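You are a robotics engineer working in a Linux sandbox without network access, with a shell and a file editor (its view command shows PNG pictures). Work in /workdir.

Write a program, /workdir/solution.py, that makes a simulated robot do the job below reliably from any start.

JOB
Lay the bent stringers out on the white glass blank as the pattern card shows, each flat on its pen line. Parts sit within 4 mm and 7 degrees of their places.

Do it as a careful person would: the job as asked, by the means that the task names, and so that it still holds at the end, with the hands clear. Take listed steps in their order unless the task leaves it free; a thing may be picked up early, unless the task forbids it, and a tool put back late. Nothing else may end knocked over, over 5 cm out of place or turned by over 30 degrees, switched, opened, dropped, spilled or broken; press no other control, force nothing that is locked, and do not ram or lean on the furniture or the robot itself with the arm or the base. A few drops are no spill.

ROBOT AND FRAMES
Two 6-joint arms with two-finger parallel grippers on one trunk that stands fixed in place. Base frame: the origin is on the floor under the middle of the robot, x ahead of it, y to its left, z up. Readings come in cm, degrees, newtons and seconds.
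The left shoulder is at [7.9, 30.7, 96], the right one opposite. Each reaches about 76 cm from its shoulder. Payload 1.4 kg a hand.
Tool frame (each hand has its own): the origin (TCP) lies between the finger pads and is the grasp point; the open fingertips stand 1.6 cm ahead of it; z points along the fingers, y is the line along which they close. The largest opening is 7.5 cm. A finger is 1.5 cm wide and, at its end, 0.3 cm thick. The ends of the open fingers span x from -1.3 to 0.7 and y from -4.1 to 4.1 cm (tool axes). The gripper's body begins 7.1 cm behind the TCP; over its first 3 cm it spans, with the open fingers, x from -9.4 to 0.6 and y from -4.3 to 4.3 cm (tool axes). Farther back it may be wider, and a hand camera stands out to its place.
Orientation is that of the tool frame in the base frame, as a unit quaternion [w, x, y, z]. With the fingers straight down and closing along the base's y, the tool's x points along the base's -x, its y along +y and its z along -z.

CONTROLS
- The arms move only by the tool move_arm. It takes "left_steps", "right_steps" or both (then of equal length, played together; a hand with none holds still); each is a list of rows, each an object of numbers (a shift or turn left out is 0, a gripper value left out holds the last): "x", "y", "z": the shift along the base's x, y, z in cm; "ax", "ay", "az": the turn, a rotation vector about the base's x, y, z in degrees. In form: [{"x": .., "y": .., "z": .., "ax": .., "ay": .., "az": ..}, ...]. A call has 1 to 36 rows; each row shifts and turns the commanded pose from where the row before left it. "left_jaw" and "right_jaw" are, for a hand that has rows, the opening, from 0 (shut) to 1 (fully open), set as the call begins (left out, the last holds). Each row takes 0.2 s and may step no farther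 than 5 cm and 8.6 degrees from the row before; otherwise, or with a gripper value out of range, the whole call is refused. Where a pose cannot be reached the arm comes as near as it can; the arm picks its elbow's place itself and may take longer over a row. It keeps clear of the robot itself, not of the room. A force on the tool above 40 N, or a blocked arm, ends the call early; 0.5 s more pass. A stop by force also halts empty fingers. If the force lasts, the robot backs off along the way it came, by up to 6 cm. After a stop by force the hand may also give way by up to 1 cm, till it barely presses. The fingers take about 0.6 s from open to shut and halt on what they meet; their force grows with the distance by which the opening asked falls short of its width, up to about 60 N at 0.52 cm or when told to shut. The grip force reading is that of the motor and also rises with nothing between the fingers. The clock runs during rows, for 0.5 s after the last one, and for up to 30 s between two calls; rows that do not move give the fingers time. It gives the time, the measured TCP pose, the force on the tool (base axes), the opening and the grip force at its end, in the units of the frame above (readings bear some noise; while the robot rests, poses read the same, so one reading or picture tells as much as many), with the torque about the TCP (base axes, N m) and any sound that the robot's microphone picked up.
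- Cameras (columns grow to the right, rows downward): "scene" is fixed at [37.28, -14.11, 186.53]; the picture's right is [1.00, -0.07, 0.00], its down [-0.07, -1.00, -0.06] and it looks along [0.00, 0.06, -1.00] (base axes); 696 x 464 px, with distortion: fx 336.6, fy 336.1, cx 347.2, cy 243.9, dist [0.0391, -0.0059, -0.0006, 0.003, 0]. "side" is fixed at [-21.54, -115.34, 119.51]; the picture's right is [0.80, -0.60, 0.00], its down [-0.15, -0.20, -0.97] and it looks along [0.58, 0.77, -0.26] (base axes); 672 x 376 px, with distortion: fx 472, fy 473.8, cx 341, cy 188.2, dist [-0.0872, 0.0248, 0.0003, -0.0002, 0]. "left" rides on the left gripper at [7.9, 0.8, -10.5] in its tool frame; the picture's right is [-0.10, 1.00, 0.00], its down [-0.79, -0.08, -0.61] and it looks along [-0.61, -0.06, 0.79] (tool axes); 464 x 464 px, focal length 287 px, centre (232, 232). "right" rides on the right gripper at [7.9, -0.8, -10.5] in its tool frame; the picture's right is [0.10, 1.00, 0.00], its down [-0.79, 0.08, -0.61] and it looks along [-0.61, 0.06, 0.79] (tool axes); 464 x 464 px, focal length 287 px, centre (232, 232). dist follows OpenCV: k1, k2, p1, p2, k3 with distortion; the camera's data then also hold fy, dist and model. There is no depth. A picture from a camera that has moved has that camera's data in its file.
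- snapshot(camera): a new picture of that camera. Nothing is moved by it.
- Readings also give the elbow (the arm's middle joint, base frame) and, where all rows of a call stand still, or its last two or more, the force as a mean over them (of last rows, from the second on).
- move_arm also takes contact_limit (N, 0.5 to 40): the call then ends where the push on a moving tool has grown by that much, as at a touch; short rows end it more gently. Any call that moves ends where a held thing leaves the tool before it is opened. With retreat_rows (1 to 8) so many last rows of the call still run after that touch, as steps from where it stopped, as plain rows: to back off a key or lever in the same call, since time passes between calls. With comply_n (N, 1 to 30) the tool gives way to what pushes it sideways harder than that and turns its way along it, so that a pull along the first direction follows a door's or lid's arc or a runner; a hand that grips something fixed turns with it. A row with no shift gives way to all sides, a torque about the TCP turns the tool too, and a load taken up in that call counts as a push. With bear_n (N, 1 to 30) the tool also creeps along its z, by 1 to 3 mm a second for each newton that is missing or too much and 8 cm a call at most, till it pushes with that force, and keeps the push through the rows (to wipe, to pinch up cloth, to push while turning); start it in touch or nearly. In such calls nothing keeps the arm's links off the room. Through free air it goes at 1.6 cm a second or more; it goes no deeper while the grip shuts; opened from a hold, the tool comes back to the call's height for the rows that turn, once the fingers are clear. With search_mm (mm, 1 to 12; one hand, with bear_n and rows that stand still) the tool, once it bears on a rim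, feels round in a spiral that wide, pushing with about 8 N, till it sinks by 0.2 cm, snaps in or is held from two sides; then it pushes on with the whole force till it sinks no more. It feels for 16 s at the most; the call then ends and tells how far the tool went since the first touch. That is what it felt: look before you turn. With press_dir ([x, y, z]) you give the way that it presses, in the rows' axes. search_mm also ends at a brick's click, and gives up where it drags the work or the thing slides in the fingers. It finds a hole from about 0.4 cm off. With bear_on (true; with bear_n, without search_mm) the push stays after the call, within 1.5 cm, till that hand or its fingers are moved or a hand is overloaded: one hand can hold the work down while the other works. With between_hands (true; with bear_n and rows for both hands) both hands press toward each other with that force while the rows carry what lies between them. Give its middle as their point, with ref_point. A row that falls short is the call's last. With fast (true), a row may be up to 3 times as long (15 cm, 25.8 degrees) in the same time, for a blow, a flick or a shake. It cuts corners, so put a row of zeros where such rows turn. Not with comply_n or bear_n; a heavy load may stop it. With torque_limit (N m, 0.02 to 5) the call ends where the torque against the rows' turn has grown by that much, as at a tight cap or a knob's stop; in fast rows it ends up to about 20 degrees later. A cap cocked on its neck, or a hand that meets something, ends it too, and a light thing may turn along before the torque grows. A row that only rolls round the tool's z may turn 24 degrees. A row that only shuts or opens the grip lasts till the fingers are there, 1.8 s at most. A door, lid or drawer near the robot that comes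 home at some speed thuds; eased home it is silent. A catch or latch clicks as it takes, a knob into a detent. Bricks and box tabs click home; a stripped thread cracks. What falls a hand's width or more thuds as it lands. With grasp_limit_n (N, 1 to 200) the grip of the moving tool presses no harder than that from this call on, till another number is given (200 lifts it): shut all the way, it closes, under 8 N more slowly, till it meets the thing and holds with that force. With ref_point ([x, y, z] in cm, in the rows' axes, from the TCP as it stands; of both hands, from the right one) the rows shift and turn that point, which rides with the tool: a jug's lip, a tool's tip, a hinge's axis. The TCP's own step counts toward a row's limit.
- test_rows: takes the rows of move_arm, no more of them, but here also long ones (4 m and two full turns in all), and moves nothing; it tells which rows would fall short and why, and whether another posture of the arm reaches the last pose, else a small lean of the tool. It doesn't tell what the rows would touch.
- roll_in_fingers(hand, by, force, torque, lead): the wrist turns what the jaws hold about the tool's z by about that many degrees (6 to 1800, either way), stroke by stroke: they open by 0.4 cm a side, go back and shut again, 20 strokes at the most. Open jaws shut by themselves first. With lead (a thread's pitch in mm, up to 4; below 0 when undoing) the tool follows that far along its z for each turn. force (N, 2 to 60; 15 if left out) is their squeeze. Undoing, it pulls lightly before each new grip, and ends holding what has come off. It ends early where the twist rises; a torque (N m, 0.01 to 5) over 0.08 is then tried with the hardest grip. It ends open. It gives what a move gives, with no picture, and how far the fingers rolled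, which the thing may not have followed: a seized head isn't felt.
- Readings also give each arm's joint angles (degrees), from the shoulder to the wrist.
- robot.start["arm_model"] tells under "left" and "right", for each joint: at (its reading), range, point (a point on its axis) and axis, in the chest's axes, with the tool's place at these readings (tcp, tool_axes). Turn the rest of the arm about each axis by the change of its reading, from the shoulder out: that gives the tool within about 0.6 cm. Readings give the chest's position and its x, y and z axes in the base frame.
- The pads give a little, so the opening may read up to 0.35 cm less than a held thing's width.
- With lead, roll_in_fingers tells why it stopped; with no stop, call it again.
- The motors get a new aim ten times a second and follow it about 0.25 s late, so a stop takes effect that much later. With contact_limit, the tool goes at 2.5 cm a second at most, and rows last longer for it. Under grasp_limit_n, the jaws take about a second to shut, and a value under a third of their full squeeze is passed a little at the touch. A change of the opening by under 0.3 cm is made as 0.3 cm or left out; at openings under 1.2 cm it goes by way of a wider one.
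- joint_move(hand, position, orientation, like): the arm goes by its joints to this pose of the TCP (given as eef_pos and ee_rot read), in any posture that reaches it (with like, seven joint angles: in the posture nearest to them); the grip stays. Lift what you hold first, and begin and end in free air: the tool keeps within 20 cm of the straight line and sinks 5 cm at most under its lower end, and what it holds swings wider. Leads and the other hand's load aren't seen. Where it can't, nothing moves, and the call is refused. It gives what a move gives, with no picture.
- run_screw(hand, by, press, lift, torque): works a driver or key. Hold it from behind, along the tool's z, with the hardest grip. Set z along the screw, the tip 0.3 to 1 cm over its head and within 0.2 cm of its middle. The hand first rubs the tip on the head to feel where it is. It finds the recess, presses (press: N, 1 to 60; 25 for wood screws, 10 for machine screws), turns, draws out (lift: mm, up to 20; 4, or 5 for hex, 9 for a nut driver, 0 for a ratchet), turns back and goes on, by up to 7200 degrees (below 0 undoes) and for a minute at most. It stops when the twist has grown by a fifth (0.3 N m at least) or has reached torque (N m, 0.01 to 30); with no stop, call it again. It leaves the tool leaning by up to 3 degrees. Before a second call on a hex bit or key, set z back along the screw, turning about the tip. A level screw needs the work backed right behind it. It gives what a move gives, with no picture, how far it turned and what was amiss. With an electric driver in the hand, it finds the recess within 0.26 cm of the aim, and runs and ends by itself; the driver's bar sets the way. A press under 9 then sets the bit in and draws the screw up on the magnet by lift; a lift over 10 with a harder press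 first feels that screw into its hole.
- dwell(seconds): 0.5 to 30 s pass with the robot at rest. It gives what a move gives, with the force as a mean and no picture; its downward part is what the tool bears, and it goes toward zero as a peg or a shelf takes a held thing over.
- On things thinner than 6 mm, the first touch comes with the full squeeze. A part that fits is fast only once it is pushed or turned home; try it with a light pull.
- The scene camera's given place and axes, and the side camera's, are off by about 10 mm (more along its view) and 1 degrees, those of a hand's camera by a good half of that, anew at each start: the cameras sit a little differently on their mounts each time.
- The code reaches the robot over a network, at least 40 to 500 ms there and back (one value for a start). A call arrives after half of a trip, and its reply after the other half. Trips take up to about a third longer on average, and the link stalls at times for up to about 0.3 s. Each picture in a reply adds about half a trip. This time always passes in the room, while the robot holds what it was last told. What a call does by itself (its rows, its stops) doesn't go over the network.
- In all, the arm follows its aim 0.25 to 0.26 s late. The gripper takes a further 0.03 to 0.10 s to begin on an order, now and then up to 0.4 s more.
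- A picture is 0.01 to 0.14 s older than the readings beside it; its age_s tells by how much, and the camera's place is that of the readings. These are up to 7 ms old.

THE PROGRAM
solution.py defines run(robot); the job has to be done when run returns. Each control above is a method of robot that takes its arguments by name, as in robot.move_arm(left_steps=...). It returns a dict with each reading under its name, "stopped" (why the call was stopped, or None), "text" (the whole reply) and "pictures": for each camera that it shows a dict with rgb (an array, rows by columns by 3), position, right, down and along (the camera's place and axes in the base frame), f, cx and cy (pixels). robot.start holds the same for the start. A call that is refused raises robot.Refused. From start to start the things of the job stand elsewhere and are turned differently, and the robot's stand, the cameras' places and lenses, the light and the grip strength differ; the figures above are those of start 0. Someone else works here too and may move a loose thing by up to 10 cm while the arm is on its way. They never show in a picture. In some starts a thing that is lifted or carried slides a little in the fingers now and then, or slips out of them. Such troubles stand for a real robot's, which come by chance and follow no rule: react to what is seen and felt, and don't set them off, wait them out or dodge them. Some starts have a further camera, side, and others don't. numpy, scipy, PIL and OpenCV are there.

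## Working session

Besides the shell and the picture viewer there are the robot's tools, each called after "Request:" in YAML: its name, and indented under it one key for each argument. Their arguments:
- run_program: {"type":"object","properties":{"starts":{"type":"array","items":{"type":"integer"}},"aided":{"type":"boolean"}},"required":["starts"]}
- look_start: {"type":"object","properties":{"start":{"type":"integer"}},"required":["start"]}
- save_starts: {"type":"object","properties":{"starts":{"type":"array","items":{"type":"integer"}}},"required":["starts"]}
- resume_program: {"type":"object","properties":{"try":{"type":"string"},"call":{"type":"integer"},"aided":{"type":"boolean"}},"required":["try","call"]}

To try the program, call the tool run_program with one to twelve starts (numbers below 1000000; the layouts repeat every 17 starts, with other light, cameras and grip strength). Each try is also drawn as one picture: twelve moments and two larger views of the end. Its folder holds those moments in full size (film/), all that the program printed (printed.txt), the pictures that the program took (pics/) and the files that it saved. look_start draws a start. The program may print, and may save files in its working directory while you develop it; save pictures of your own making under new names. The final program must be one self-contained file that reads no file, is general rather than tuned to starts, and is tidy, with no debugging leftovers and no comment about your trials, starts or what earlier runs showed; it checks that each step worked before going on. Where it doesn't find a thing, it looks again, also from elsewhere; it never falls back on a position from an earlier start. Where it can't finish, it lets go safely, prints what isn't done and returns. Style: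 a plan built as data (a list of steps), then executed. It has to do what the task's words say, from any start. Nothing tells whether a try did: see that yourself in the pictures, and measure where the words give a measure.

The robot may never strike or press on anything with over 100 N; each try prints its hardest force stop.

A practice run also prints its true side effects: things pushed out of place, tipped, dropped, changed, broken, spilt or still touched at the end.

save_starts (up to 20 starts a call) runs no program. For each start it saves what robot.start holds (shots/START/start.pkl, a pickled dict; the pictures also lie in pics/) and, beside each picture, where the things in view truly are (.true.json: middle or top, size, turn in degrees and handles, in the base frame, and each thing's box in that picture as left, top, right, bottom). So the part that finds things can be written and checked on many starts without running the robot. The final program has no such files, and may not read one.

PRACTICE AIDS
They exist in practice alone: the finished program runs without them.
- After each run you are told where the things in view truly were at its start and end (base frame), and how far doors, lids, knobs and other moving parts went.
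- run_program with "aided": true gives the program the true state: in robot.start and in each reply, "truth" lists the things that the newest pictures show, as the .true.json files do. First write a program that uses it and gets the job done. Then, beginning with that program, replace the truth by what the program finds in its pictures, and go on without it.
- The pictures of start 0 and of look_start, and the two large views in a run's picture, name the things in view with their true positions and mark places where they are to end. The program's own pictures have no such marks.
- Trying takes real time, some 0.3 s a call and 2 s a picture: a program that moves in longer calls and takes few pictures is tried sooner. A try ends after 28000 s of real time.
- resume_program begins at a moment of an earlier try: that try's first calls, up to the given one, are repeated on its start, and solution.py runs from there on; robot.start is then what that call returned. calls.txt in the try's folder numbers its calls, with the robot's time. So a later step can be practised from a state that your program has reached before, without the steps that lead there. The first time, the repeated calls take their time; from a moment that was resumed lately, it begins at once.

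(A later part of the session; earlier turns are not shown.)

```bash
            R = rz(math.atan2(lack[1, 0] - lack[0, 1], lack[0, 0] + lack[1, 1])) @ R
            T = pose(R, goal.T[:3, 3] - R @ grip[:3, 3])
            lowest = np.vstack([apply(T, fingertips(LET_GO)), apply(T @ grip, goal.shape) - (0, 0, ROD)])
            T = raised(T, DROP - ROD - (apply(inv(goal.T), lowest)[:, 2] * np.sign(goal.T[2, 2])).min())
            if ik(arm.hand, T)[1] > 0.05 and R[2, 2] < -0.6 and arm.room([T], LET_GO)[0] > 0:
                break
        return T

    def place(self, arm, move, grip, pinch):
        """Carries the held part over its goal, aims by what the camera shows, lets it go and sees how it lies."""
        part, goal, before = move.part, move.goal, self.blank
        planned, on_blank = goal.T @ inv(grip), inv(before) @ goal.T
        T = self.lay_pose(arm, goal, grip, planned)
        arm.travel(arm.cleared(raised(T, HOVER), 0), onward=raised(T, 2.0))
        for attempt in range(5):
            self.check_hold(arm, part)
            part.T = arm.tool() @ grip
            view = self.look(arm)
            part.T = arm.tool() @ grip
            share = part.track(view, np.multiply(HELD, 0.4 if attempt else 1), arm.tool() @ pinch)
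            if share < 0.6:
                part.T = arm.tool() @ grip
                share = part.track(view, np.multiply(HELD, 2.5), arm.tool() @ pinch)
            if share > 0.5:
                grip = inv(arm.tool()) @ part.T
            if goal.target is not None:
                goal.T = self.blank @ on_blank
            T = self.lay_pose(arm, goal, grip, planned)
            off = (arm.tool() @ grip - T @ grip)[:3, 3]
            note("hover", arm, share, off, gap(arm.tool(), T), grip)
            allowed = 0.4 if goal.target is None else 0.12 + 0.02 * attempt
            if np.linalg.norm(off[:2]) < allowed and off[2] < 0.2 and gap(arm.tool(), T)[1] < 2.5 or attempt == 4:
                break
            if off[2] > 0.8:
                arm.nudge(raised(T, 0.4))
            arm.settle(T, 0.08, 3)
        arm.jaws(LET_GO)
        arm.load, self.held, part.T = arm.load[:0], None, goal.T
        above = arm.cleared(raised(T, HOVER))
        arm.nudge(raised(arm.tool(), 1.2), 0.5, still=0)
        arm.slide(above, still=0)
        arm.jaws(self.open_up(arm, above))
        view = self.look(arm)
        share = part.track(view, LOOSE if goal.target is None else LAID, pose(None, part.T[:3, 3]))
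        part.stale, part.fresh, part.merit = share < 0.7, False, 1.0
        note("laid", self, move, share)

    def transfer(self, move):
        arm = self.use(move.hand)
        grip, pinch = self.pick(arm, move)
        if move.goal.target is None:
            self.parkings += 1
        else:
            self.tries[move.goal.target] += 1
        self.place(arm, move, grip, pinch)

    def let_go(self):
        """Sets down what the fingers hold, opens them and lifts them clear."""
        if self.held:
            (arm, part, grip), self.held = self.held, None
            part.T, low = arm.tool() @ grip, np.vstack([underside(LET_GO, 0.3), arm.load])
            if arm.opening > 0.1:
                arm.slide(raised(arm.tool(), 0.3 - headroom(arm.tool()[None], low, self.relief)[0]))
            part.T = raised(part.T, self.relief.height(part.points()).max() + ROD - part.T[2, 3])
        for arm in self.arms.values():
            arm.load = arm.load[:0]
            if arm.opening < LET_GO - 0.2:
                arm.jaws(LET_GO)
            if gap(arm.cleared(arm.tool()), arm.tool())[0] > 0.6:
                arm.slide(arm.cleared(arm.tool()), 1.0)

    def attempt(self, action, *details):
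        """Does something; after a trouble it lets go, finds the blank again if need be, and tells so."""
        try:
            return action(*details)
        except (Trouble, self.robot.Refused) as trouble:
            print("Trouble:", trouble)
            try:
                self.let_go()
                if isinstance(trouble, BlankMoved):
                    at_home = gap(self.blank, self.home)[0] < 4
                    self.find_blank(self.blank, 12)
                    self.home = self.blank if at_home else self.home
            except (Trouble, self.robot.Refused) as further:
                print("Trouble:", further)
            return False

    def advance(self):
        """Makes the next move, or takes the look that it needs; tells whether nothing is left to do."""
        move, wanted = self.next_move(), [PATTERN[target][0] for target in self.free_lines()]
        for part in self.parts:
            if part.stale and (self.in_the_way(part) or (part is move.part if move else part.kind in wanted)):
                self.seek(part)
                return False
        if move:
            self.transfer(move)
        return not move

    # Moving the blank

    def aside_pose(self):
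        """The place for the blank that bares the most of what it has hidden so far, or None."""
        (x, y, _), turn, options = self.home[:3, 3], heading(self.blank), []
        loose = np.vstack([part.points() for part in self.parts if part not in self.laid().values()] + [np.zeros(3)])
        for dx, dy in itertools.product(np.arange(-12, 5, 1.5), np.arange(-33, 34, 1.5)):
            B = planar(x + dx, y + dy, turn, TABLE + 1.5)
            corners, bared = apply(B, blank_grid(5)), (beyond_blank(B, self.unseen) > 1.5).sum()
            on_card = apply(inv(self.relief.card), corners)
            if (bared > 5 and corners[:, 0].min() > BEAM[1, 0] + 0.5 and beyond_blank(B, loose).min() > 0.5
                    and not ((on_card[:, 0] > -1.5) & (abs(on_card[:, 1]) < CARD_HALF + 2)).any()):
                pitches = [hold_pitch(hand, (self.blank, B), self.relief.card) for hand in SIDE]
                if None not in pitches:
                    options.append((bared - 150 * sum(map(abs, pitches)) - 2 * abs(dx) - 0.1 * abs(dy), x + dx, y + dy))
        resting = (resting_blank(x, y, turn, self.relief) for _, x, y in sorted(options, reverse=True)[:80])
        return next((B for B in resting if B is not None), None)

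    def carry_blank(self, goal):
        """Squeezes the blank between both hands, lifts it and sets it down at the goal."""
        pitches = {arm: hold_pitch(hand, (self.blank, goal), self.relief.card) or 0.0 for hand, arm in self.arms.items()}
        for arm, pitch in pitches.items():
            arm.travel(raised(blank_hold(self.blank, arm.hand, pitch, 1.0), 4), JAW)
        for arm in pitches:
            self.look(arm)
        start, self.checked = self.blank, False
        ground = Relief(self.world)
        ground.map = ground.fixed
        rise = {arm: max(-0.4, -headroom(blank_hold(start, arm.hand, pitch, 0.4)[None], outer_finger(arm.hand), ground)[0])
                for arm, pitch in pitches.items()}
        extra = {arm: np.zeros(3) for arm in pitches}

        def holds(B, out, up):
            return {arm: raised(blank_hold(B, arm.hand, pitch, out), up + rise[arm]) for arm, pitch in pitches.items()}

        def go(B, out, up=0.0, step=0.5):
            slide({arm: arm.aim(shifted(T, extra[arm])) for arm, T in holds(B, out, up).items()}, step, still=2)
            note("blank", out, up, *[(arm.tool()[:3, 3] - T[:3, 3], arm.force.round(0)) for arm, T in holds(B, 0, up).items()])

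        def make_up(B, up):
            """Adds to the commands what the hands lack of their places, except along the squeeze; tells whether they still hold."""
            lack, across = np.array([T[:3, 3] - arm.tool()[:3, 3] for arm, T in holds(B, 0, up).items()]), squared(B)[:3, 1]
            inward = lack @ across
            for arm, d in zip(pitches, lack - np.outer(inward - inward.mean(), across)):
                extra[arm] = np.clip(extra[arm] + 0.8 * d, -2, 2)
            return inward[0] - inward[1] < 1.4 * INSET

        go(start, 0.9, 0.8, 1.0)
        make_up(start @ pose(), 0.8)
        go(start, 0.9, -0.25)
        go(start, -INSET, -0.25)
        level = [planar(*B[:2, 3], heading(B), max(start[2, 3], goal[2, 3], TABLE + 1.5) + LIFT - 0.7) for B in (start, goal)]
        legs = int(gap(*level)[0] / 8) + 1
        way = [between(start, level[0], 0.5), level[0], level[0]] + [between(*level, (k + 1) / legs) for k in range(legs)]
        at = start
        for B in way + [level[1], raised(goal, 0.6)]:
            go(B, -INSET, step=1.0 if gap(at, B)[0] > 4 else 0.4)
            if not make_up(B, 0):
                print("Trouble: the blank slipped from the hands")
                goal = between(at, B, 0.5)
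                break
            at = B
        else:
            go(goal, -INSET, -0.5, 0.3)
            for arm in pitches:
                extra[arm][2] = 0
            go(goal, 0.9, 0.1)
        slide({arm: arm.aim(raised(arm.tool(), 5)) for arm in pitches}, 1.0)
        self.find_blank(resting_blank(*goal[:2, 3], heading(goal), self.relief) if goal[2, 3] > TABLE + 2.5 else goal, 5)

    # The steps of the plan; each tells whether it worked

    def stand_aside(self):
        self.let_go()
        for arm in self.arms.values():
            arm.travel(arm.rest, JAW)
        return True

    def find_bench(self):
        """Finds the blank and the two slabs roughly, in the fixed camera's picture."""
        layout = find_layout([View(self.robot.snapshot(camera="scene")["pictures"]["scene"])])
        for name, (x, y, turn) in zip(("left", "blank", "right"), layout or ()):
            T = planar(x, y, turn - np.pi / 2, TABLE + (0.85 if name == "blank" else SLAB_THICK))
            self.world.put(name, blank_at(T, pen=False) if name == "blank" else slab_at(T))
        return layout is not None

    def survey(self):
        """Looks over the whole table, and works out where everything is."""
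        views = self.both_tour(self.world.middle(), SURVEY, 26)
        build_world(self.world, views)
        self.blank = self.home = self.world.pose("blank")
        self.unseen = apply(self.home, blank_grid(1.0))
        self.take_in(views, self.world.middle() + (2.5, 0), np.array([19.5, 49]))
        return bool(self.parts)

    def lay_out(self):
        """Lays all the parts that are known and free on their lines."""
        return any(self.attempt(self.advance) for _ in range(60))

    def look_again(self):
        """If parts are missing, looks over the whole table from other stations, and lays out what shows."""
        if not any(self.lacking(kind, self.parts) for kind in SHAPES):
            return True
        self.surveys += 1
        stations = [(ahead + 2 * (-1) ** self.surveys, out + 2, -azimuth) for ahead, out, azimuth in SURVEY]
        self.study(self.both_tour(self.world.middle(), stations, 24), self.world.middle() + (2.5, 0), (19.5, 49))
        return self.lay_out()

    def uncover(self):
        """While parts are missing or pinned, sets the blank aside and lays out what lay under it."""
        for _ in range(3):
            free = [part for part in self.parts if not self.pinned(part)]
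            goal = self.aside_pose() if any(self.lacking(kind, free) for kind in SHAPES) else None
            if goal is None:
                break
            self.carry_blank(goal)
            self.study(self.both_tour(self.home[:3, 3], WIDE_LOOK[:4], 24), self.home[:3, 3], 14)
            self.lay_out()
            self.unseen = self.unseen[beyond_blank(self.blank, self.unseen) < 1.5]
        return True

    def put_back(self):
        """Returns the blank to where it lay."""
        def at_home():
            far, angle = gap(self.blank, self.home)
            return far < 2 and angle < 10

        if not at_home():
            self.carry_blank(planar(*self.home[:2, 3], heading(self.home), TABLE + MAT_THICK + BLANK_THICK))
        return at_home()

    def check(self):
        """Looks at the laid parts from all sides, and sets right those that are off."""
        if not self.checked:
            self.study(self.both_tour(self.blank[:3, 3], BLANK_LOOK, 22), self.blank[:3, 3], 13)
            self.checked = True
            note("check", self)
        return self.lay_out()

    def done(self):
        return self.checked and not self.free_lines()


def outer_finger(hand):
    """Points on the end and the outside of the open finger that faces away from the robot's middle."""
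    return np.array([(x, SIDE[hand] * (JAW / 2 + y), z) for z in (TIP, 1.2, 0.8, 0.4, 0, -0.6)
                     for back, front, thick in [finger_profile(z)] for x in np.linspace(back, front, 5) for y in (0, thick)])


PREPARE = [("move the hands aside", Job.stand_aside),
           ("find the blank and the slabs", Job.find_bench),
           ("survey the table", Job.survey)]
WORK = [("lay the stringers out", Job.lay_out),
        ("look again for missing stringers", Job.look_again),
        ("fetch stringers from under the blank", Job.uncover),
        ("put the blank back", Job.put_back),
        ("check the pattern", Job.check)]
PLAN = PREPARE + 3 * WORK


def run(robot):
    job = Job(robot)
    for name, step in PLAN:
        if job.done():
            break
        note("STEP", name)
        if not any(job.attempt(step, job) for _ in range(3)):
            print("Not done:", name)
            if (name, step) in PREPARE:
                break
    job.attempt(job.stand_aside)
    note("end", job)
    if job.blank is not None:
        for target in job.free_lines():
            print(f"Not done: a {PATTERN[target][0]} line has no stringer on it")
E
python3 - <<'E'
s=open('p5_arm.py').read()
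s=s.replace('''    def travel(self, T, opening=None):
        """Goes through free air to a true pose."""''','''    def travel(self, T, opening=None, onward=None):
        """Goes through free air to a true pose, and from there straight onward to another."""''')
s=s.replace('''        goal = self.aim(T)
        play({self: self.route(goal, opening or self.opening) + [goal] * 2}, opening)
''','''        path = self.route(self.aim(T), opening or self.opening)
        goal = path[-1] if onward is None else self.aim(onward)
        play({self: path + [between(path[-1], goal, t) for t in ((1, 1) if onward is None else (0, 0.4, 0.8, 1, 1))]}, opening)
''')
open('p5_arm.py','w').write(s)
s=open('dbg.py').read()
s=s.replace("_VIEWS[-1]['fit']={k:(len(E),d) for k,(E,d) in a[0].seen.items()}; _VIEWS[-1]['slack']=a[0].slack","_VIEWS[-1]['fit']={'blank':_FIT[0]}; _VIEWS[-1]['slack']=a[0].slack\n    elif tag=='locate':\n        _FIT[0]=f'{a[1]}/{a[2]}'\n        if a[2][0]>=8 and a[1][0]<0.6*a[2][0]: _w('   weak',_FIT[0],a[0].slack)\n    elif tag=='check':\n        job=a[0]; _w('CHECK',len(job.laid()),' '.join(f'{t}:{m[0]:.2f}/{m[1]:.0f}' for t,p in job.laid().items() for m in [misfit(p,job.line(t))]))")
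s=s.replace("_CLK=[0]","_FIT=['']; _REP=[]").replace("{p.merit:.0f}","{p.merit:.2f}").replace("len(job.laid(FAIR))","len(job.laid())")
s=s.replace("if len(views)>12 or p.merit!=getattr(p,'_m',None)","if not hasattr(p,'_m')")
s=s.replace("        def g(**o): _N[0]+=1; return f(**o)\n","""        def g(**o):
            _N[0]+=1; r=f(**o)
            _REP.append((k,o,{q:({c:{x:y for x,y in p.items() if x!='rgb'} for c,p in v.items()} if q=='pictures' else v) for q,v in r.items() if q!='text'},{h:m.command for h,m in _JOB[0].arms.items()}))
            return r
""")
s=s.replace("        pickle.dump(_VIEWS,open('views.pkl','wb'))","        pickle.dump(_VIEWS,open('views.pkl','wb')); pickle.dump((robot.start,_REP),open('replies.pkl','wb'))")
open('dbg.py','w').write(s)
E
./build.sh dbg.py; rm /tmp/w_*; sed -i 's/stubs=\[p for p in parts if not p.sure\]; parts=\[p for p in parts if p.sure\]/stubs=[]/; s/m-(21,54),m+(26,54)/m-(22,54),m+(27,54)/; s/merit {min(p.merit for i,p in enumerate(parts) if i in used):.1f}/merit {np.sort([p.merit for i,p in enumerate(parts) if i in used])[:3]}/; s/{p.merit:.1f}"$/{p.merit:.2f}"/' t17.py; export OMP_NUM_THREADS=1 OPENBLAS_NUM_THREADS=1; python3 t17.py 2>&1 | cut -c1-150
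```

```text
009_start0 t=10 n=14/14  dz -0.04..0.16 min merit [0.86 0.9  0.92]  unsure  (0)
009_start1 t=9 n=12/12  dz 0.01..0.15 min merit [0.93 0.94 0.96]  unsure  (0)
009_start2 t=10 n=12/12  dz -0.02..0.13 min merit [0.93 0.99 1.  ]  unsure  (0)
009_start3 t=10 n=14/14  dz -0.08..0.15 min merit [0.77 0.86 0.93]  unsure  (0)
009_start4 t=9 n=14/14  dz -0.05..0.19 min merit [0.92 0.95 1.  ]  unsure  (0)
009_start5 t=9 n=14/14  dz -0.02..0.21 min merit [0.82 0.82 0.83]  unsure  (0)
009_start6 t=10 n=14/14  dz -0.08..2.22 min merit [0.82 0.91 0.91]  unsure  (0)
009_start7 t=10 n=14/14  dz -0.26..0.18 min merit [0.91 0.91 0.93]  unsure  (0)
008_start8 t=9 n=11/11  dz -0.10..0.13 min merit [0.85 0.96 0.97]  unsure  (0)
010_start9 t=9 n=13/13  dz -0.14..0.17 min merit [0.7  0.81 0.99]  unsure  (0)
010_start10 t=9 n=13/13  dz -0.03..0.18 min merit [0.59 0.73 1.  ]  unsure  (0)
010_start11 t=10 n=15/14  dz -0.07..0.12 min merit [0.82 0.93 0.96]
   EXTRA black [ 76.8  -43.5   75.58] 1.00  unsure  (0)
010_start12 t=10 n=16/14  dz -0.06..0.13 min merit [0.81 0.86 0.94]
   EXTRA black [ 26.63 -31.01  74.95] 0.92
   EXTRA black [ 41.46 -30.57  74.95] 0.68  unsure  (0)
008_start13 t=10 n=14/14  dz -0.02..0.40 min merit [0.83 0.89 0.97]  unsure  (0)
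010_start14 t=10 n=14/14  dz -0.07..0.22 min merit [0.82 0.97 0.97]  unsure  (0)
010_start15 t=9 n=14/14  dz -0.10..0.13 min merit [0.64 0.91 1.  ]  unsure  (0)
010_start16 t=9 n=14/14  dz -0.12..0.22 min merit [0.87 0.95 0.97]  unsure  (0)
```

```bash
cd /workdir/dev && ls && wc -l p*.py && cat p7_job.py
```

```text
004_start10.pkl
004_start6.pkl
__pycache__
bak
build.sh
common.py
dbg.py
devlib.py
kin0.py
lib.py
old_p4.txt
p0_kin.py
p1_model.py
p2_view.py
p3_world.py
p4_parts.py
p5_arm.py
p6_grasp.py
p7_job.py
probe1.py
probe2.py
probe3.py
probe4.py
t1.py
t10.py
t11.py
t12.py
t13.py
t14.py
t15.py
t16.py
t17.py
t18.py
t19.py
t2.py
t20.py
t21.py
t22.py
t23.py
t24.py
t25.py
t26.py
t27.py
t28.py
t29.py
t3.py
t30.py
t31.py
t32.py
t4.py
t40.py
t41.py
t42.py
t5.py
t6.py
t7.py
t8.py
t9.py
x_beam.py
x_lift.py
   167 p0_kin.py
    53 p1_model.py
   142 p2_view.py
   447 p3_world.py
   324 p4_parts.py
   177 p5_arm.py
   194 p6_grasp.py
   571 p7_job.py
    50 probe1.py
    41 probe2.py
    35 probe3.py
    21 probe4.py
  2222 total


# ------------------------------------------------------------------ the job

# Where a hand looks from: ahead of and outward from the middle of a place, and from which direction (degrees).
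SURVEY = [(0, -5, 0), (0, 8, -70), (-7, 14, -35), (8, 14, 20), (-6, 28, 0), (7, 27, -90), (-11, 38, 35), (-3, 46, -30),
          (10, 44, 10), (15, 33, 50), (17, 18, -20), (3, 30, 80), (-12, 22, -80), (-10, 3, -40), (11, 0, -45)]
CLOSE_LOOK = [(0, 0, 0), (1, -1, -75), (-1, 1, 75), (0, 0, -35)]
WIDE_LOOK = [(6, 6, 10), (5, -6, -70), (-6, -6, -20), (-5, 6, 70), (0, 0, 40), (0, 0, -45)]
BLANK_LOOK = [(-3, 3, 20), (4, 4, -25), (0, 1, -80)]
# Shift (cm) and turn (degrees) up to which a part counts as laid, at first and after several tries.
GOOD, FAIR = (0.24, 4.0), (0.32, 5.5)
# How far a part may have turned and shifted since it was last seen: loose, just laid, and in the fingers.
LOOSE = (0.03, 0.03, 0.08, 0.35, 0.35, 0.05)
LAID = (0.005, 0.005, 0.08, 0.3, 0.3, 0.02)
HELD = (0.2, 0.08, 0.015, 0.35, 0.04, 0.08)
SQUEEZE, PRESS = 15.0, 0.45


def note(*a):
    pass


class BlankMoved(Trouble):
    """The blank does not show where it is thought to be."""


class Job:
    """What the robot knows of the work, and the steps that do it."""

    def __init__(self, robot):
        self.robot = robot
        self.world = World({hand: inv(read_pose(robot.start, hand)) @ View(robot.start["pictures"][hand]).T for hand in SIDE})
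        self.arms = {hand: Arm(robot, self.world, hand) for hand in SIDE}
        self.parts, self.misses, self.tries, self.parkings = [], [], [0] * len(PATTERN), 0
        self.relief = self.blank = self.home = self.unseen = self.held = None
        self.checked, self.surveys = False, 0

    # What is known

    def line(self, target):
        """Where the rod's middle belongs for one of the pattern's lines."""
        return apply(self.blank, PATTERN[target][1] + (0, 0, ROD))

    def laid(self):
        """The parts that lie on their lines, by line."""
        return {target: part for target, (kind, _) in enumerate(PATTERN) for part in self.parts
                if part.kind == kind and not part.stale and np.linalg.norm(part.T[:3, 3] - self.line(target).mean(0)) < 1
                and np.all(np.less(misfit(part, self.line(target)), GOOD if self.tries[target] < 3 else FAIR))}

    def free_lines(self):
        laid = self.laid()
        return [target for target in range(len(PATTERN)) if target not in laid]

    def lacking(self, kind, parts):
        return sum(k == kind for k, _ in PATTERN) > sum(part.kind == kind and len(self.misses_at(part)) < 3 for part in parts)

    def pinned(self, part):
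        P = apply(inv(self.blank), part.points())
        under = abs(P[:, :2]).max(1) < BLANK_HALF - 0.15
        return under.any() and P[under, 2].max() < -0.35

    def in_the_way(self, part):
        """Whether the part lies on the blank, or where the blank is to go back to."""
        return min(beyond_blank(B, part.points()).min() for B in (self.blank, self.home)) < 0.3 and not self.pinned(part)

    def others(self, part):
        return [other for other in self.parts if other is not part]

    def misses_at(self, part):
        return [tool for kind, tool in self.misses if kind == part.kind and line_distance(tool[:2, 3], part.line()[:, :2]) < 2]

    def follow_blank(self):
        """Takes over the blank's pose from the world's model; the parts that lie on it go along."""
        now = self.world.pose("blank")
        for part in self.parts:
            if beyond_blank(self.blank, part.line()).max() < 0 and not self.pinned(part):
                part.T = now @ inv(self.blank) @ part.T
        self.blank = now

    # Looking

    def use(self, hand):
        """The arm, once the other one is out of its way."""
        for arm in self.arms.values():
            if arm.hand != hand and gap(arm.tool(), arm.rest)[0] > 4:
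                arm.travel(arm.rest, JAW)
        return self.arms[hand]

    def tour(self, hand, middle, stations, distance):
        """Pictures from stations round a place."""
        arm, views = self.use(hand), []
        for ahead, out, azimuth in stations:
            target = np.r_[middle[:2] + (ahead, SIDE[hand] * out), TABLE + 1]
            T = arm.look_pose(target, distance, SIDE[hand] * math.radians(azimuth))
            if T is not None:
                arm.travel(T, JAW)
                views.append(arm.picture())
        return views

    def both_tour(self, middle, stations, distance):
        away_first = sorted(SIDE, key=lambda hand: -gap(self.arms[hand].tool(), self.arms[hand].rest)[0])
        return [view for hand in away_first for view in self.tour(hand, middle, stations, distance)]

    def locate(self, view):
        """Works out where a view was taken from; tells whether the blank shows where it is thought to be."""
        rods, spread = [part.line() for part in self.parts], self.world.P.copy()
        for doubt in (0.01, 0.4):
            self.world.loosen("blank", doubt)
            fit, due = self.world.locate(view, learn=False, rods=rods)["blank"]
            note("locate", view, fit, due)
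            if due[0] < 8 or fit[0] > 0.5 * due[0] or fit[1] > 0.5 * due[1] + 10:
                self.world.learn(view)
                self.follow_blank()
                return True
        self.world.P = spread
        return False

    def look(self, arm):
        """A located picture from where the arm stands; the arm is aimed by it from then on."""
        view = arm.picture()
        if not self.locate(view):
            raise BlankMoved("the blank is not where it was")
        arm.error = view.T @ inv(self.world.mount(arm.hand)) @ inv(self.world.tool(arm.hand, view.joints))
        mark_rods(view, self.relief)
        note("look", view)
        return view

    def take_in(self, views, middle, reach):
        """Brings what is known of the parts within a rectangle into line with the located views."""
        self.relief, laid = Relief(self.world), self.laid().values()
        for view in views:
            mark_rods(view, self.relief)

        def inside(part):
            return np.all(abs(part.T[:2, 3] - middle[:2]) < reach)

        def borne_out(part):
            legs, against = (part.fit(views, spread=LAID) if part in laid else part.fit(views)).support(views)
            return against < 0.2 * legs.sum() + 0.3 and (part not in laid or legs.sum() > 2)

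        kept = [part for part in self.parts if not inside(part) or not part.stale and borne_out(part)]
        found = find_parts(views, self.relief, middle[:2] - reach - 5, middle[:2] + reach + 5, [p for p in kept if not p.stale])
        self.parts = found + [old for old in kept if not old.stale or not any(
            new.kind == old.kind and gap(new.T, old.T)[0] < 2.5 for new in found)]
        for part in self.parts:
            part.fresh = inside(part) and np.max(reach) < 7
        for part in found:
            part.stale = part.merit < 0.7 and not part.fresh
        note("parts", self, views)

    def study(self, views, middle, reach):
        if sum(not self.locate(view) for view in views) > 0.4 * len(views):
            raise BlankMoved("the blank is not where it was")
        self.take_in(views, middle, np.array(reach))

    def seek(self, part):
        """Looks closely where a part was, and farther round if it has gone."""
        middle, hand = part.T[:3, 3], "left" if part.T[1, 3] > 0 else "right"
        self.study(self.tour(hand, middle, CLOSE_LOOK, 20), middle, 5)
        if self.lacking(part.kind, self.parts) and not any(p.kind == part.kind and p.fresh for p in self.parts
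                                                           if p not in self.laid().values()):
            self.study(self.tour(hand, middle, WIDE_LOOK, 25), middle, 13)

    def find_blank(self, guess, reach):
        """Finds the blank anew, within some cm of a guess, and looks over what lies on and round it."""
        views = self.both_tour(guess[:3, 3], BLANK_LOOK, 27)
        self.world.put("blank", blank_at(guess))
        for view in views:
            self.world.hide_fingers(view, 3)
            view.T = self.world.camera_model(view, self.world.x)[0]
        T, score = refine_search(self.world, "blank", views, (reach, reach), np.linspace(-3 * reach, 3 * reach, 15))
        note("find_blank", T[:3, 3], score)
        if score < 0.45:
            self.world.put("blank", blank_at(self.blank, 0.05))
            raise BlankMoved("the blank was not found")
        self.world.put("blank", blank_at(T, 0.2))
        self.world.loosen("blank", 1.0)
        for _ in range(2):
            for view in views:
                self.locate(view)
        self.study(views, self.blank[:3, 3], 14)

    # Planning the moves

    def moves_to_lines(self, grasps, free, others):
        """For each free line the best move that lays the part on it, clear of the other parts, or None."""
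        moves = []
        for target in free:
            goals = [goal for goal in ways_to_lie(grasps.part, self.line(target))
                     if all(goal.distance(other) > 0.7 or self.pinned(other) for other in others)]
            for goal in goals:
                goal.target = target
            moves.append(grasps.best(goals, others))
        return moves

    def parking_move(self, grasps, free):
        """The best move that sets a part down out of the way, where it can be taken again for a free line."""
        part, others, moves = grasps.part, self.others(grasps.part), []
        clearing, aside = self.in_the_way(part), gap(self.blank, self.home)[0] > 4

        def allowed(P):
            return ((not clearing and not aside or min(beyond_blank(B, P).min() for B in (self.blank, self.home)) > 2)
                    and all(line_distance(P[:, :2], other.line()[:, :2]).min() > 1.6 for other in others))

        for goal in parking_places(part, self.relief, allowed):
            move = grasps.best([goal], others)
            onward = move and cheapest(self.moves_to_lines(Grasps(goal, others, self.relief, []), free, []))
            if onward or move and clearing:
                moves.append(move._replace(cost=move.cost + (onward.cost if onward else 10) + 3))
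                if len(moves) == 15:
                    break
        return cheapest(moves)

    def lateness(self, part):
        """What speaks for leaving a part till later: others lie on it, it is in nobody's way, or it is doubtful."""
        heights = [other.height_over(part) for other in self.others(part) if not self.pinned(other)]
        return (sum(np.interp(h, (-0.1, 0.15), (0, 12)) for h in heights if h is not None)
                + 6 * (not self.in_the_way(part)) + self.doubt(part))

    def doubt(self, part):
        return 40 * max(0, 0.7 - part.merit) + 2 * len(self.misses_at(part))

    def next_move(self):
        """The move to make next, or None if no known part can be brought nearer to its place."""
        self.relief, laid, options = Relief(self.world), self.laid(), []
        for kind in SHAPES:
            free = [t for t, (k, _) in enumerate(PATTERN) if k == kind and t not in laid and self.tries[t] < 8]
            loose = [part for part in self.parts if part.kind == kind and part not in laid.values()
                     and not self.pinned(part) and len(self.misses_at(part)) < (6 if part.merit > 0.7 else 2)]
            if free and loose:
                grasps = [Grasps(part, self.others(part), self.relief, self.misses_at(part)) for part in loose]
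                table = [self.moves_to_lines(g, free, self.others(g.part)) for g in grasps]
                costs = np.array([[(move.cost if move else 12) + self.doubt(part) - 4 * (misfit(part, self.line(t))[0] < 1.5)
                                   for t, move in zip(free, moves)] for part, moves in zip(loose, table)])
                options += [(self.lateness(loose[i]) + min(costs[i, j], 5.5), grasps[i], table[i][j], table[i], free)
                            for i, j in zip(*linear_sum_assignment(costs))]
        for _, grasps, move, moves, free in sorted(options, key=lambda option: option[0]):
            if move is None or move.cost > 5:
                move, unhindered = cheapest(moves), cheapest(self.moves_to_lines(grasps, free, []))
                if self.parkings < 14 and (not unhindered or unhindered.cost > 5 or not move and self.in_the_way(grasps.part)):
                    move = cheapest([move, self.parking_move(grasps, free)])
            if move:
                return move
        return None

    # Moving one part

    def open_up(self, arm, T):
        """The opening that gives the camera the best view and still has room."""
        return JAW if arm.room([T])[0] > 1 else 3.5

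    def check_hold(self, arm, part):
        if not 0.1 < arm.opening < 0.34:
            raise Trouble(f"the fingers do not hold the {part.kind} stringer; they are {arm.opening:.2f} cm apart")

    def pick(self, arm, move):
        """Pinches the part and lifts it; gives its pose in the tool and the frame of the pinch."""
        part, planned = move.part, move.part.T
        above = arm.cleared(raised(move.tool, HOVER))
        arm.travel(above, self.open_up(arm, above))
        view = self.look(arm)
        share = part.track(view, LOOSE, pose(None, part.T[:3, 3]))
        note("pick", self, move, share, gap(planned, part.T))
        if share < 0.75 and not part.fresh:
            part.T, part.stale = planned, True
            raise Trouble(f"the {part.kind} stringer is not where it was")
        if share < 0.5:
            part.T = planned
        tool, pinch = (part.T @ inv(planned) @ T for T in (move.tool, move.grip))
        self.misses.append((part.kind, tool))
        for other in self.others(part):
            height = other.height_over(part)
            other.stale |= height is not None and height > -0.1 and not self.pinned(other)
            other.fresh = False
        part.stale, self.checked = True, False
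        arm.slide(raised(tool, 1.4), opening=move.opening, still=2)
        arm.settle(raised(tool, 1.2), 0.2, 2)
        arm.nudge(raised(tool, -PRESS if move.pressed else 0), 0.6)
        if not move.pressed:
            arm.settle(tool, 0.15, 3)
        arm.jaws(0, grasp_limit_n=SQUEEZE)
        note("shut", arm, tool)
        self.check_hold(arm, part)
        along = (inv(pinch) @ arm.tool() @ inv(tool) @ pinch)[0, 3]
        grip, pinch = inv(tool) @ pinch @ pose(None, (-along, 0, 0)) @ inv(pinch) @ part.T, inv(tool) @ pinch
        arm.load, self.held = apply(grip, part.shape), (arm, part, grip)
        arm.slide(raised(tool, 1.5), 0.5, still=0)
        arm.slide(arm.cleared(raised(tool, HOVER), 0), still=0)
        self.check_hold(arm, part)
        self.misses.pop()
        return grip, pinch

    def lay_pose(self, arm, goal, grip, planned):
        """The tool's pose that holds the part just over its goal, as level as the arm can."""
        for share in (1, 0.6, 0.3, 0):
            R = between(planned, goal.T @ inv(grip), share)[:3, :3]
            lack = goal.T[:3, :3] @ (R @ grip[:3, :3]).T
            R = rz(math.atan2(lack[1, 0] - lack[0, 1], lack[0, 0] + lack[1, 1])) @ R
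            T = pose(R, goal.T[:3, 3] - R @ grip[:3, 3])
            lowest = np.vstack([apply(T, fingertips(LET_GO)), apply(T @ grip, goal.shape) - (0, 0, ROD)])
            T = raised(T, DROP - ROD - (apply(inv(goal.T), lowest)[:, 2] * np.sign(goal.T[2, 2])).min())
            if ik(arm.hand, T)[1] > 0.05 and R[2, 2] < -0.6 and arm.room([T], LET_GO)[0] > 0:
                break
        return T

    def place(self, arm, move, grip, pinch):
        """Carries the held part over its goal, aims by what the camera shows, lets it go and sees how it lies."""
        part, goal, before = move.part, move.goal, self.blank
        planned, on_blank = goal.T @ inv(grip), inv(before) @ goal.T
        T = self.lay_pose(arm, goal, grip, planned)
        arm.travel(arm.cleared(raised(T, HOVER), 0), onward=raised(T, 2.0))
        for attempt in range(5):
            self.check_hold(arm, part)
            part.T = arm.tool() @ grip
            view = self.look(arm)
            part.T = arm.tool() @ grip
            share = part.track(view, np.multiply(HELD, 0.4 if attempt else 1), arm.tool() @ pinch)
            if share < 0.6:
                part.T = arm.tool() @ grip
                share = part.track(view, np.multiply(HELD, 2.5), arm.tool() @ pinch)
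            if share > 0.5:
                grip = inv(arm.tool()) @ part.T
            if goal.target is not None:
                goal.T = self.blank @ on_blank
            T = self.lay_pose(arm, goal, grip, planned)
            off = (arm.tool() @ grip - T @ grip)[:3, 3]
            note("hover", arm, share, off, gap(arm.tool(), T), grip)
            allowed = 0.4 if goal.target is None else 0.12 + 0.02 * attempt
            if np.linalg.norm(off[:2]) < allowed and off[2] < 0.2 and gap(arm.tool(), T)[1] < 2.5 or attempt == 4:
                break
            if off[2] > 0.8:
                arm.nudge(raised(T, 0.4))
            arm.settle(T, 0.08, 3)
        arm.jaws(LET_GO)
        arm.load, self.held, part.T = arm.load[:0], None, goal.T
        above = arm.cleared(raised(T, HOVER))
        arm.nudge(raised(arm.tool(), 1.2), 0.5, still=0)
        arm.slide(above, still=0)
        arm.jaws(self.open_up(arm, above))
        view = self.look(arm)
        share = part.track(view, LOOSE if goal.target is None else LAID, pose(None, part.T[:3, 3]))
        part.stale, part.fresh, part.merit = share < 0.7, False, 1.0
        note("laid", self, move, share)

    def transfer(self, move):
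        arm = self.use(move.hand)
        grip, pinch = self.pick(arm, move)
        if move.goal.target is None:
            self.parkings += 1
        else:
            self.tries[move.goal.target] += 1
        self.place(arm, move, grip, pinch)

    def let_go(self):
        """Sets down what the fingers hold, opens them and lifts them clear."""
        if self.held:
            (arm, part, grip), self.held = self.held, None
            part.T, low = arm.tool() @ grip, np.vstack([underside(LET_GO, 0.3), arm.load])
            if arm.opening > 0.1:
                arm.slide(raised(arm.tool(), 0.3 - headroom(arm.tool()[None], low, self.relief)[0]))
            part.T = raised(part.T, self.relief.height(part.points()).max() + ROD - part.T[2, 3])
        for arm in self.arms.values():
            arm.load = arm.load[:0]
            if arm.opening < LET_GO - 0.2:
                arm.jaws(LET_GO)
            if gap(arm.cleared(arm.tool()), arm.tool())[0] > 0.6:
                arm.slide(arm.cleared(arm.tool()), 1.0)

    def attempt(self, action, *details):
        """Does something; after a trouble it lets go, finds the blank again if need be, and tells so."""
        try:
            return action(*details)
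        except (Trouble, self.robot.Refused) as trouble:
            print("Trouble:", trouble)
            try:
                self.let_go()
                if isinstance(trouble, BlankMoved):
                    at_home = gap(self.blank, self.home)[0] < 4
                    self.find_blank(self.blank, 12)
                    self.home = self.blank if at_home else self.home
            except (Trouble, self.robot.Refused) as further:
                print("Trouble:", further)
            return False

    def advance(self):
        """Makes the next move, or takes the look that it needs; tells whether nothing is left to do."""
        move, wanted = self.next_move(), [PATTERN[target][0] for target in self.free_lines()]
        for part in self.parts:
            if part.stale and (self.in_the_way(part) or (part is move.part if move else part.kind in wanted)):
                self.seek(part)
                return False
        if move:
            self.transfer(move)
        return not move

    # Moving the blank

    def aside_pose(self):
        """The place for the blank that bares the most of what it has hidden so far, or None."""
        (x, y, _), turn, options = self.home[:3, 3], heading(self.blank), []
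        loose = np.vstack([part.points() for part in self.parts if part not in self.laid().values()] + [np.zeros(3)])
        for dx, dy in itertools.product(np.arange(-12, 5, 1.5), np.arange(-33, 34, 1.5)):
            B = planar(x + dx, y + dy, turn, TABLE + 1.5)
            corners, bared = apply(B, blank_grid(5)), (beyond_blank(B, self.unseen) > 1.5).sum()
            on_card = apply(inv(self.relief.card), corners)
            if (bared > 5 and corners[:, 0].min() > BEAM[1, 0] + 0.5 and beyond_blank(B, loose).min() > 0.5
                    and not ((on_card[:, 0] > -1.5) & (abs(on_card[:, 1]) < CARD_HALF + 2)).any()):
                pitches = [hold_pitch(hand, (self.blank, B), self.relief.card) for hand in SIDE]
                if None not in pitches:
                    options.append((bared - 150 * sum(map(abs, pitches)) - 2 * abs(dx) - 0.1 * abs(dy), x + dx, y + dy))
        resting = (resting_blank(x, y, turn, self.relief) for _, x, y in sorted(options, reverse=True)[:80])
        return next((B for B in resting if B is not None), None)

    def carry_blank(self, goal):
        """Squeezes the blank between both hands, lifts it and sets it down at the goal."""
        pitches = {arm: hold_pitch(hand, (self.blank, goal), self.relief.card) or 0.0 for hand, arm in self.arms.items()}
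        for arm, pitch in pitches.items():
            arm.travel(raised(blank_hold(self.blank, arm.hand, pitch, 1.0), 4), JAW)
        for arm in pitches:
            self.look(arm)
        start, self.checked = self.blank, False
        ground = Relief(self.world)
        ground.map = ground.fixed
        rise = {arm: max(-0.4, -headroom(blank_hold(start, arm.hand, pitch, 0.4)[None], outer_finger(arm.hand), ground)[0])
                for arm, pitch in pitches.items()}
        extra = {arm: np.zeros(3) for arm in pitches}

        def holds(B, out, up):
            return {arm: raised(blank_hold(B, arm.hand, pitch, out), up + rise[arm]) for arm, pitch in pitches.items()}

        def go(B, out, up=0.0, step=0.5):
            slide({arm: arm.aim(shifted(T, extra[arm])) for arm, T in holds(B, out, up).items()}, step, still=2)
            note("blank", out, up, *[(arm.tool()[:3, 3] - T[:3, 3], arm.force.round(0)) for arm, T in holds(B, 0, up).items()])

        def make_up(B, up):
            """Adds to the commands what the hands lack of their places, except along the squeeze; tells whether they still hold."""
            lack, across = np.array([T[:3, 3] - arm.tool()[:3, 3] for arm, T in holds(B, 0, up).items()]), squared(B)[:3, 1]
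            inward = lack @ across
            for arm, d in zip(pitches, lack - np.outer(inward - inward.mean(), across)):
                extra[arm] = np.clip(extra[arm] + 0.8 * d, -2, 2)
            return inward[0] - inward[1] < 1.4 * INSET

        go(start, 0.9, 0.8, 1.0)
        make_up(start @ pose(), 0.8)
        go(start, 0.9, -0.25)
        go(start, -INSET, -0.25)
        level = [planar(*B[:2, 3], heading(B), max(start[2, 3], goal[2, 3], TABLE + 1.5) + LIFT - 0.7) for B in (start, goal)]
        legs = int(gap(*level)[0] / 8) + 1
        way = [between(start, level[0], 0.5), level[0], level[0]] + [between(*level, (k + 1) / legs) for k in range(legs)]
        at = start
        for B in way + [level[1], raised(goal, 0.6)]:
            go(B, -INSET, step=1.0 if gap(at, B)[0] > 4 else 0.4)
            if not make_up(B, 0):
                print("Trouble: the blank slipped from the hands")
                goal = between(at, B, 0.5)
                break
            at = B
        else:
            go(goal, -INSET, -0.5, 0.3)
            for arm in pitches:
                extra[arm][2] = 0
            go(goal, 0.9, 0.1)
        slide({arm: arm.aim(raised(arm.tool(), 5)) for arm in pitches}, 1.0)
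        self.find_blank(resting_blank(*goal[:2, 3], heading(goal), self.relief) if goal[2, 3] > TABLE + 2.5 else goal, 5)

    # The steps of the plan; each tells whether it worked

    def stand_aside(self):
        self.let_go()
        for arm in self.arms.values():
            arm.travel(arm.rest, JAW)
        return True

    def find_bench(self):
        """Finds the blank and the two slabs roughly, in the fixed camera's picture."""
        layout = find_layout([View(self.robot.snapshot(camera="scene")["pictures"]["scene"])])
        for name, (x, y, turn) in zip(("left", "blank", "right"), layout or ()):
            T = planar(x, y, turn - np.pi / 2, TABLE + (0.85 if name == "blank" else SLAB_THICK))
            self.world.put(name, blank_at(T, pen=False) if name == "blank" else slab_at(T))
        return layout is not None

    def survey(self):
        """Looks over the whole table, and works out where everything is."""
        views = self.both_tour(self.world.middle(), SURVEY, 26)
        build_world(self.world, views)
        self.blank = self.home = self.world.pose("blank")
        self.unseen = apply(self.home, blank_grid(1.0))
        self.take_in(views, self.world.middle() + (2.5, 0), np.array([19.5, 49]))
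        return bool(self.parts)

    def lay_out(self):
        """Lays all the parts that are known and free on their lines."""
        return any(self.attempt(self.advance) for _ in range(60))

    def look_again(self):
        """If parts are missing, looks over the whole table from other stations, and lays out what shows."""
        if not any(self.lacking(kind, self.parts) for kind in SHAPES):
            return True
        self.surveys += 1
        stations = [(ahead + 2 * (-1) ** self.surveys, out + 2, -azimuth) for ahead, out, azimuth in SURVEY]
        self.study(self.both_tour(self.world.middle(), stations, 24), self.world.middle() + (2.5, 0), (19.5, 49))
        return self.lay_out()

    def uncover(self):
        """While parts are missing or pinned, sets the blank aside and lays out what lay under it."""
        for _ in range(3):
            free = [part for part in self.parts if not self.pinned(part)]
            goal = self.aside_pose() if any(self.lacking(kind, free) for kind in SHAPES) else None
            if goal is None:
                break
            self.carry_blank(goal)
            self.study(self.both_tour(self.home[:3, 3], WIDE_LOOK[:4], 24), self.home[:3, 3], 14)
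            self.lay_out()
            self.unseen = self.unseen[beyond_blank(self.blank, self.unseen) < 1.5]
        return True

    def put_back(self):
        """Returns the blank to where it lay."""
        def at_home():
            far, angle = gap(self.blank, self.home)
            return far < 2 and angle < 10

        if not at_home():
            self.carry_blank(planar(*self.home[:2, 3], heading(self.home), TABLE + MAT_THICK + BLANK_THICK))
        return at_home()

    def check(self):
        """Looks at the laid parts from all sides, and sets right those that are off."""
        if not self.checked:
            self.study(self.both_tour(self.blank[:3, 3], BLANK_LOOK, 22), self.blank[:3, 3], 13)
            self.checked = True
            note("check", self)
        return self.lay_out()

    def done(self):
        return self.checked and not self.free_lines()


def outer_finger(hand):
    """Points on the end and the outside of the open finger that faces away from the robot's middle."""
    return np.array([(x, SIDE[hand] * (JAW / 2 + y), z) for z in (TIP, 1.2, 0.8, 0.4, 0, -0.6)
                     for back, front, thick in [finger_profile(z)] for x in np.linspace(back, front, 5) for y in (0, thick)])


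PREPARE = [("move the hands aside", Job.stand_aside),
           ("find the blank and the slabs", Job.find_bench),
           ("survey the table", Job.survey)]
WORK = [("lay the stringers out", Job.lay_out),
        ("look again for missing stringers", Job.look_again),
        ("fetch stringers from under the blank", Job.uncover),
        ("put the blank back", Job.put_back),
        ("check the pattern", Job.check)]
PLAN = PREPARE + 3 * WORK


def run(robot):
    job = Job(robot)
    for name, step in PLAN:
        if job.done():
            break
        note("STEP", name)
        if not any(job.attempt(step, job) for _ in range(3)):
            print("Not done:", name)
            if (name, step) in PREPARE:
                break
    job.attempt(job.stand_aside)
    note("end", job)
    if job.blank is not None:
        for target in job.free_lines():
            print(f"Not done: a {PATTERN[target][0]} line has no stringer on it")
```

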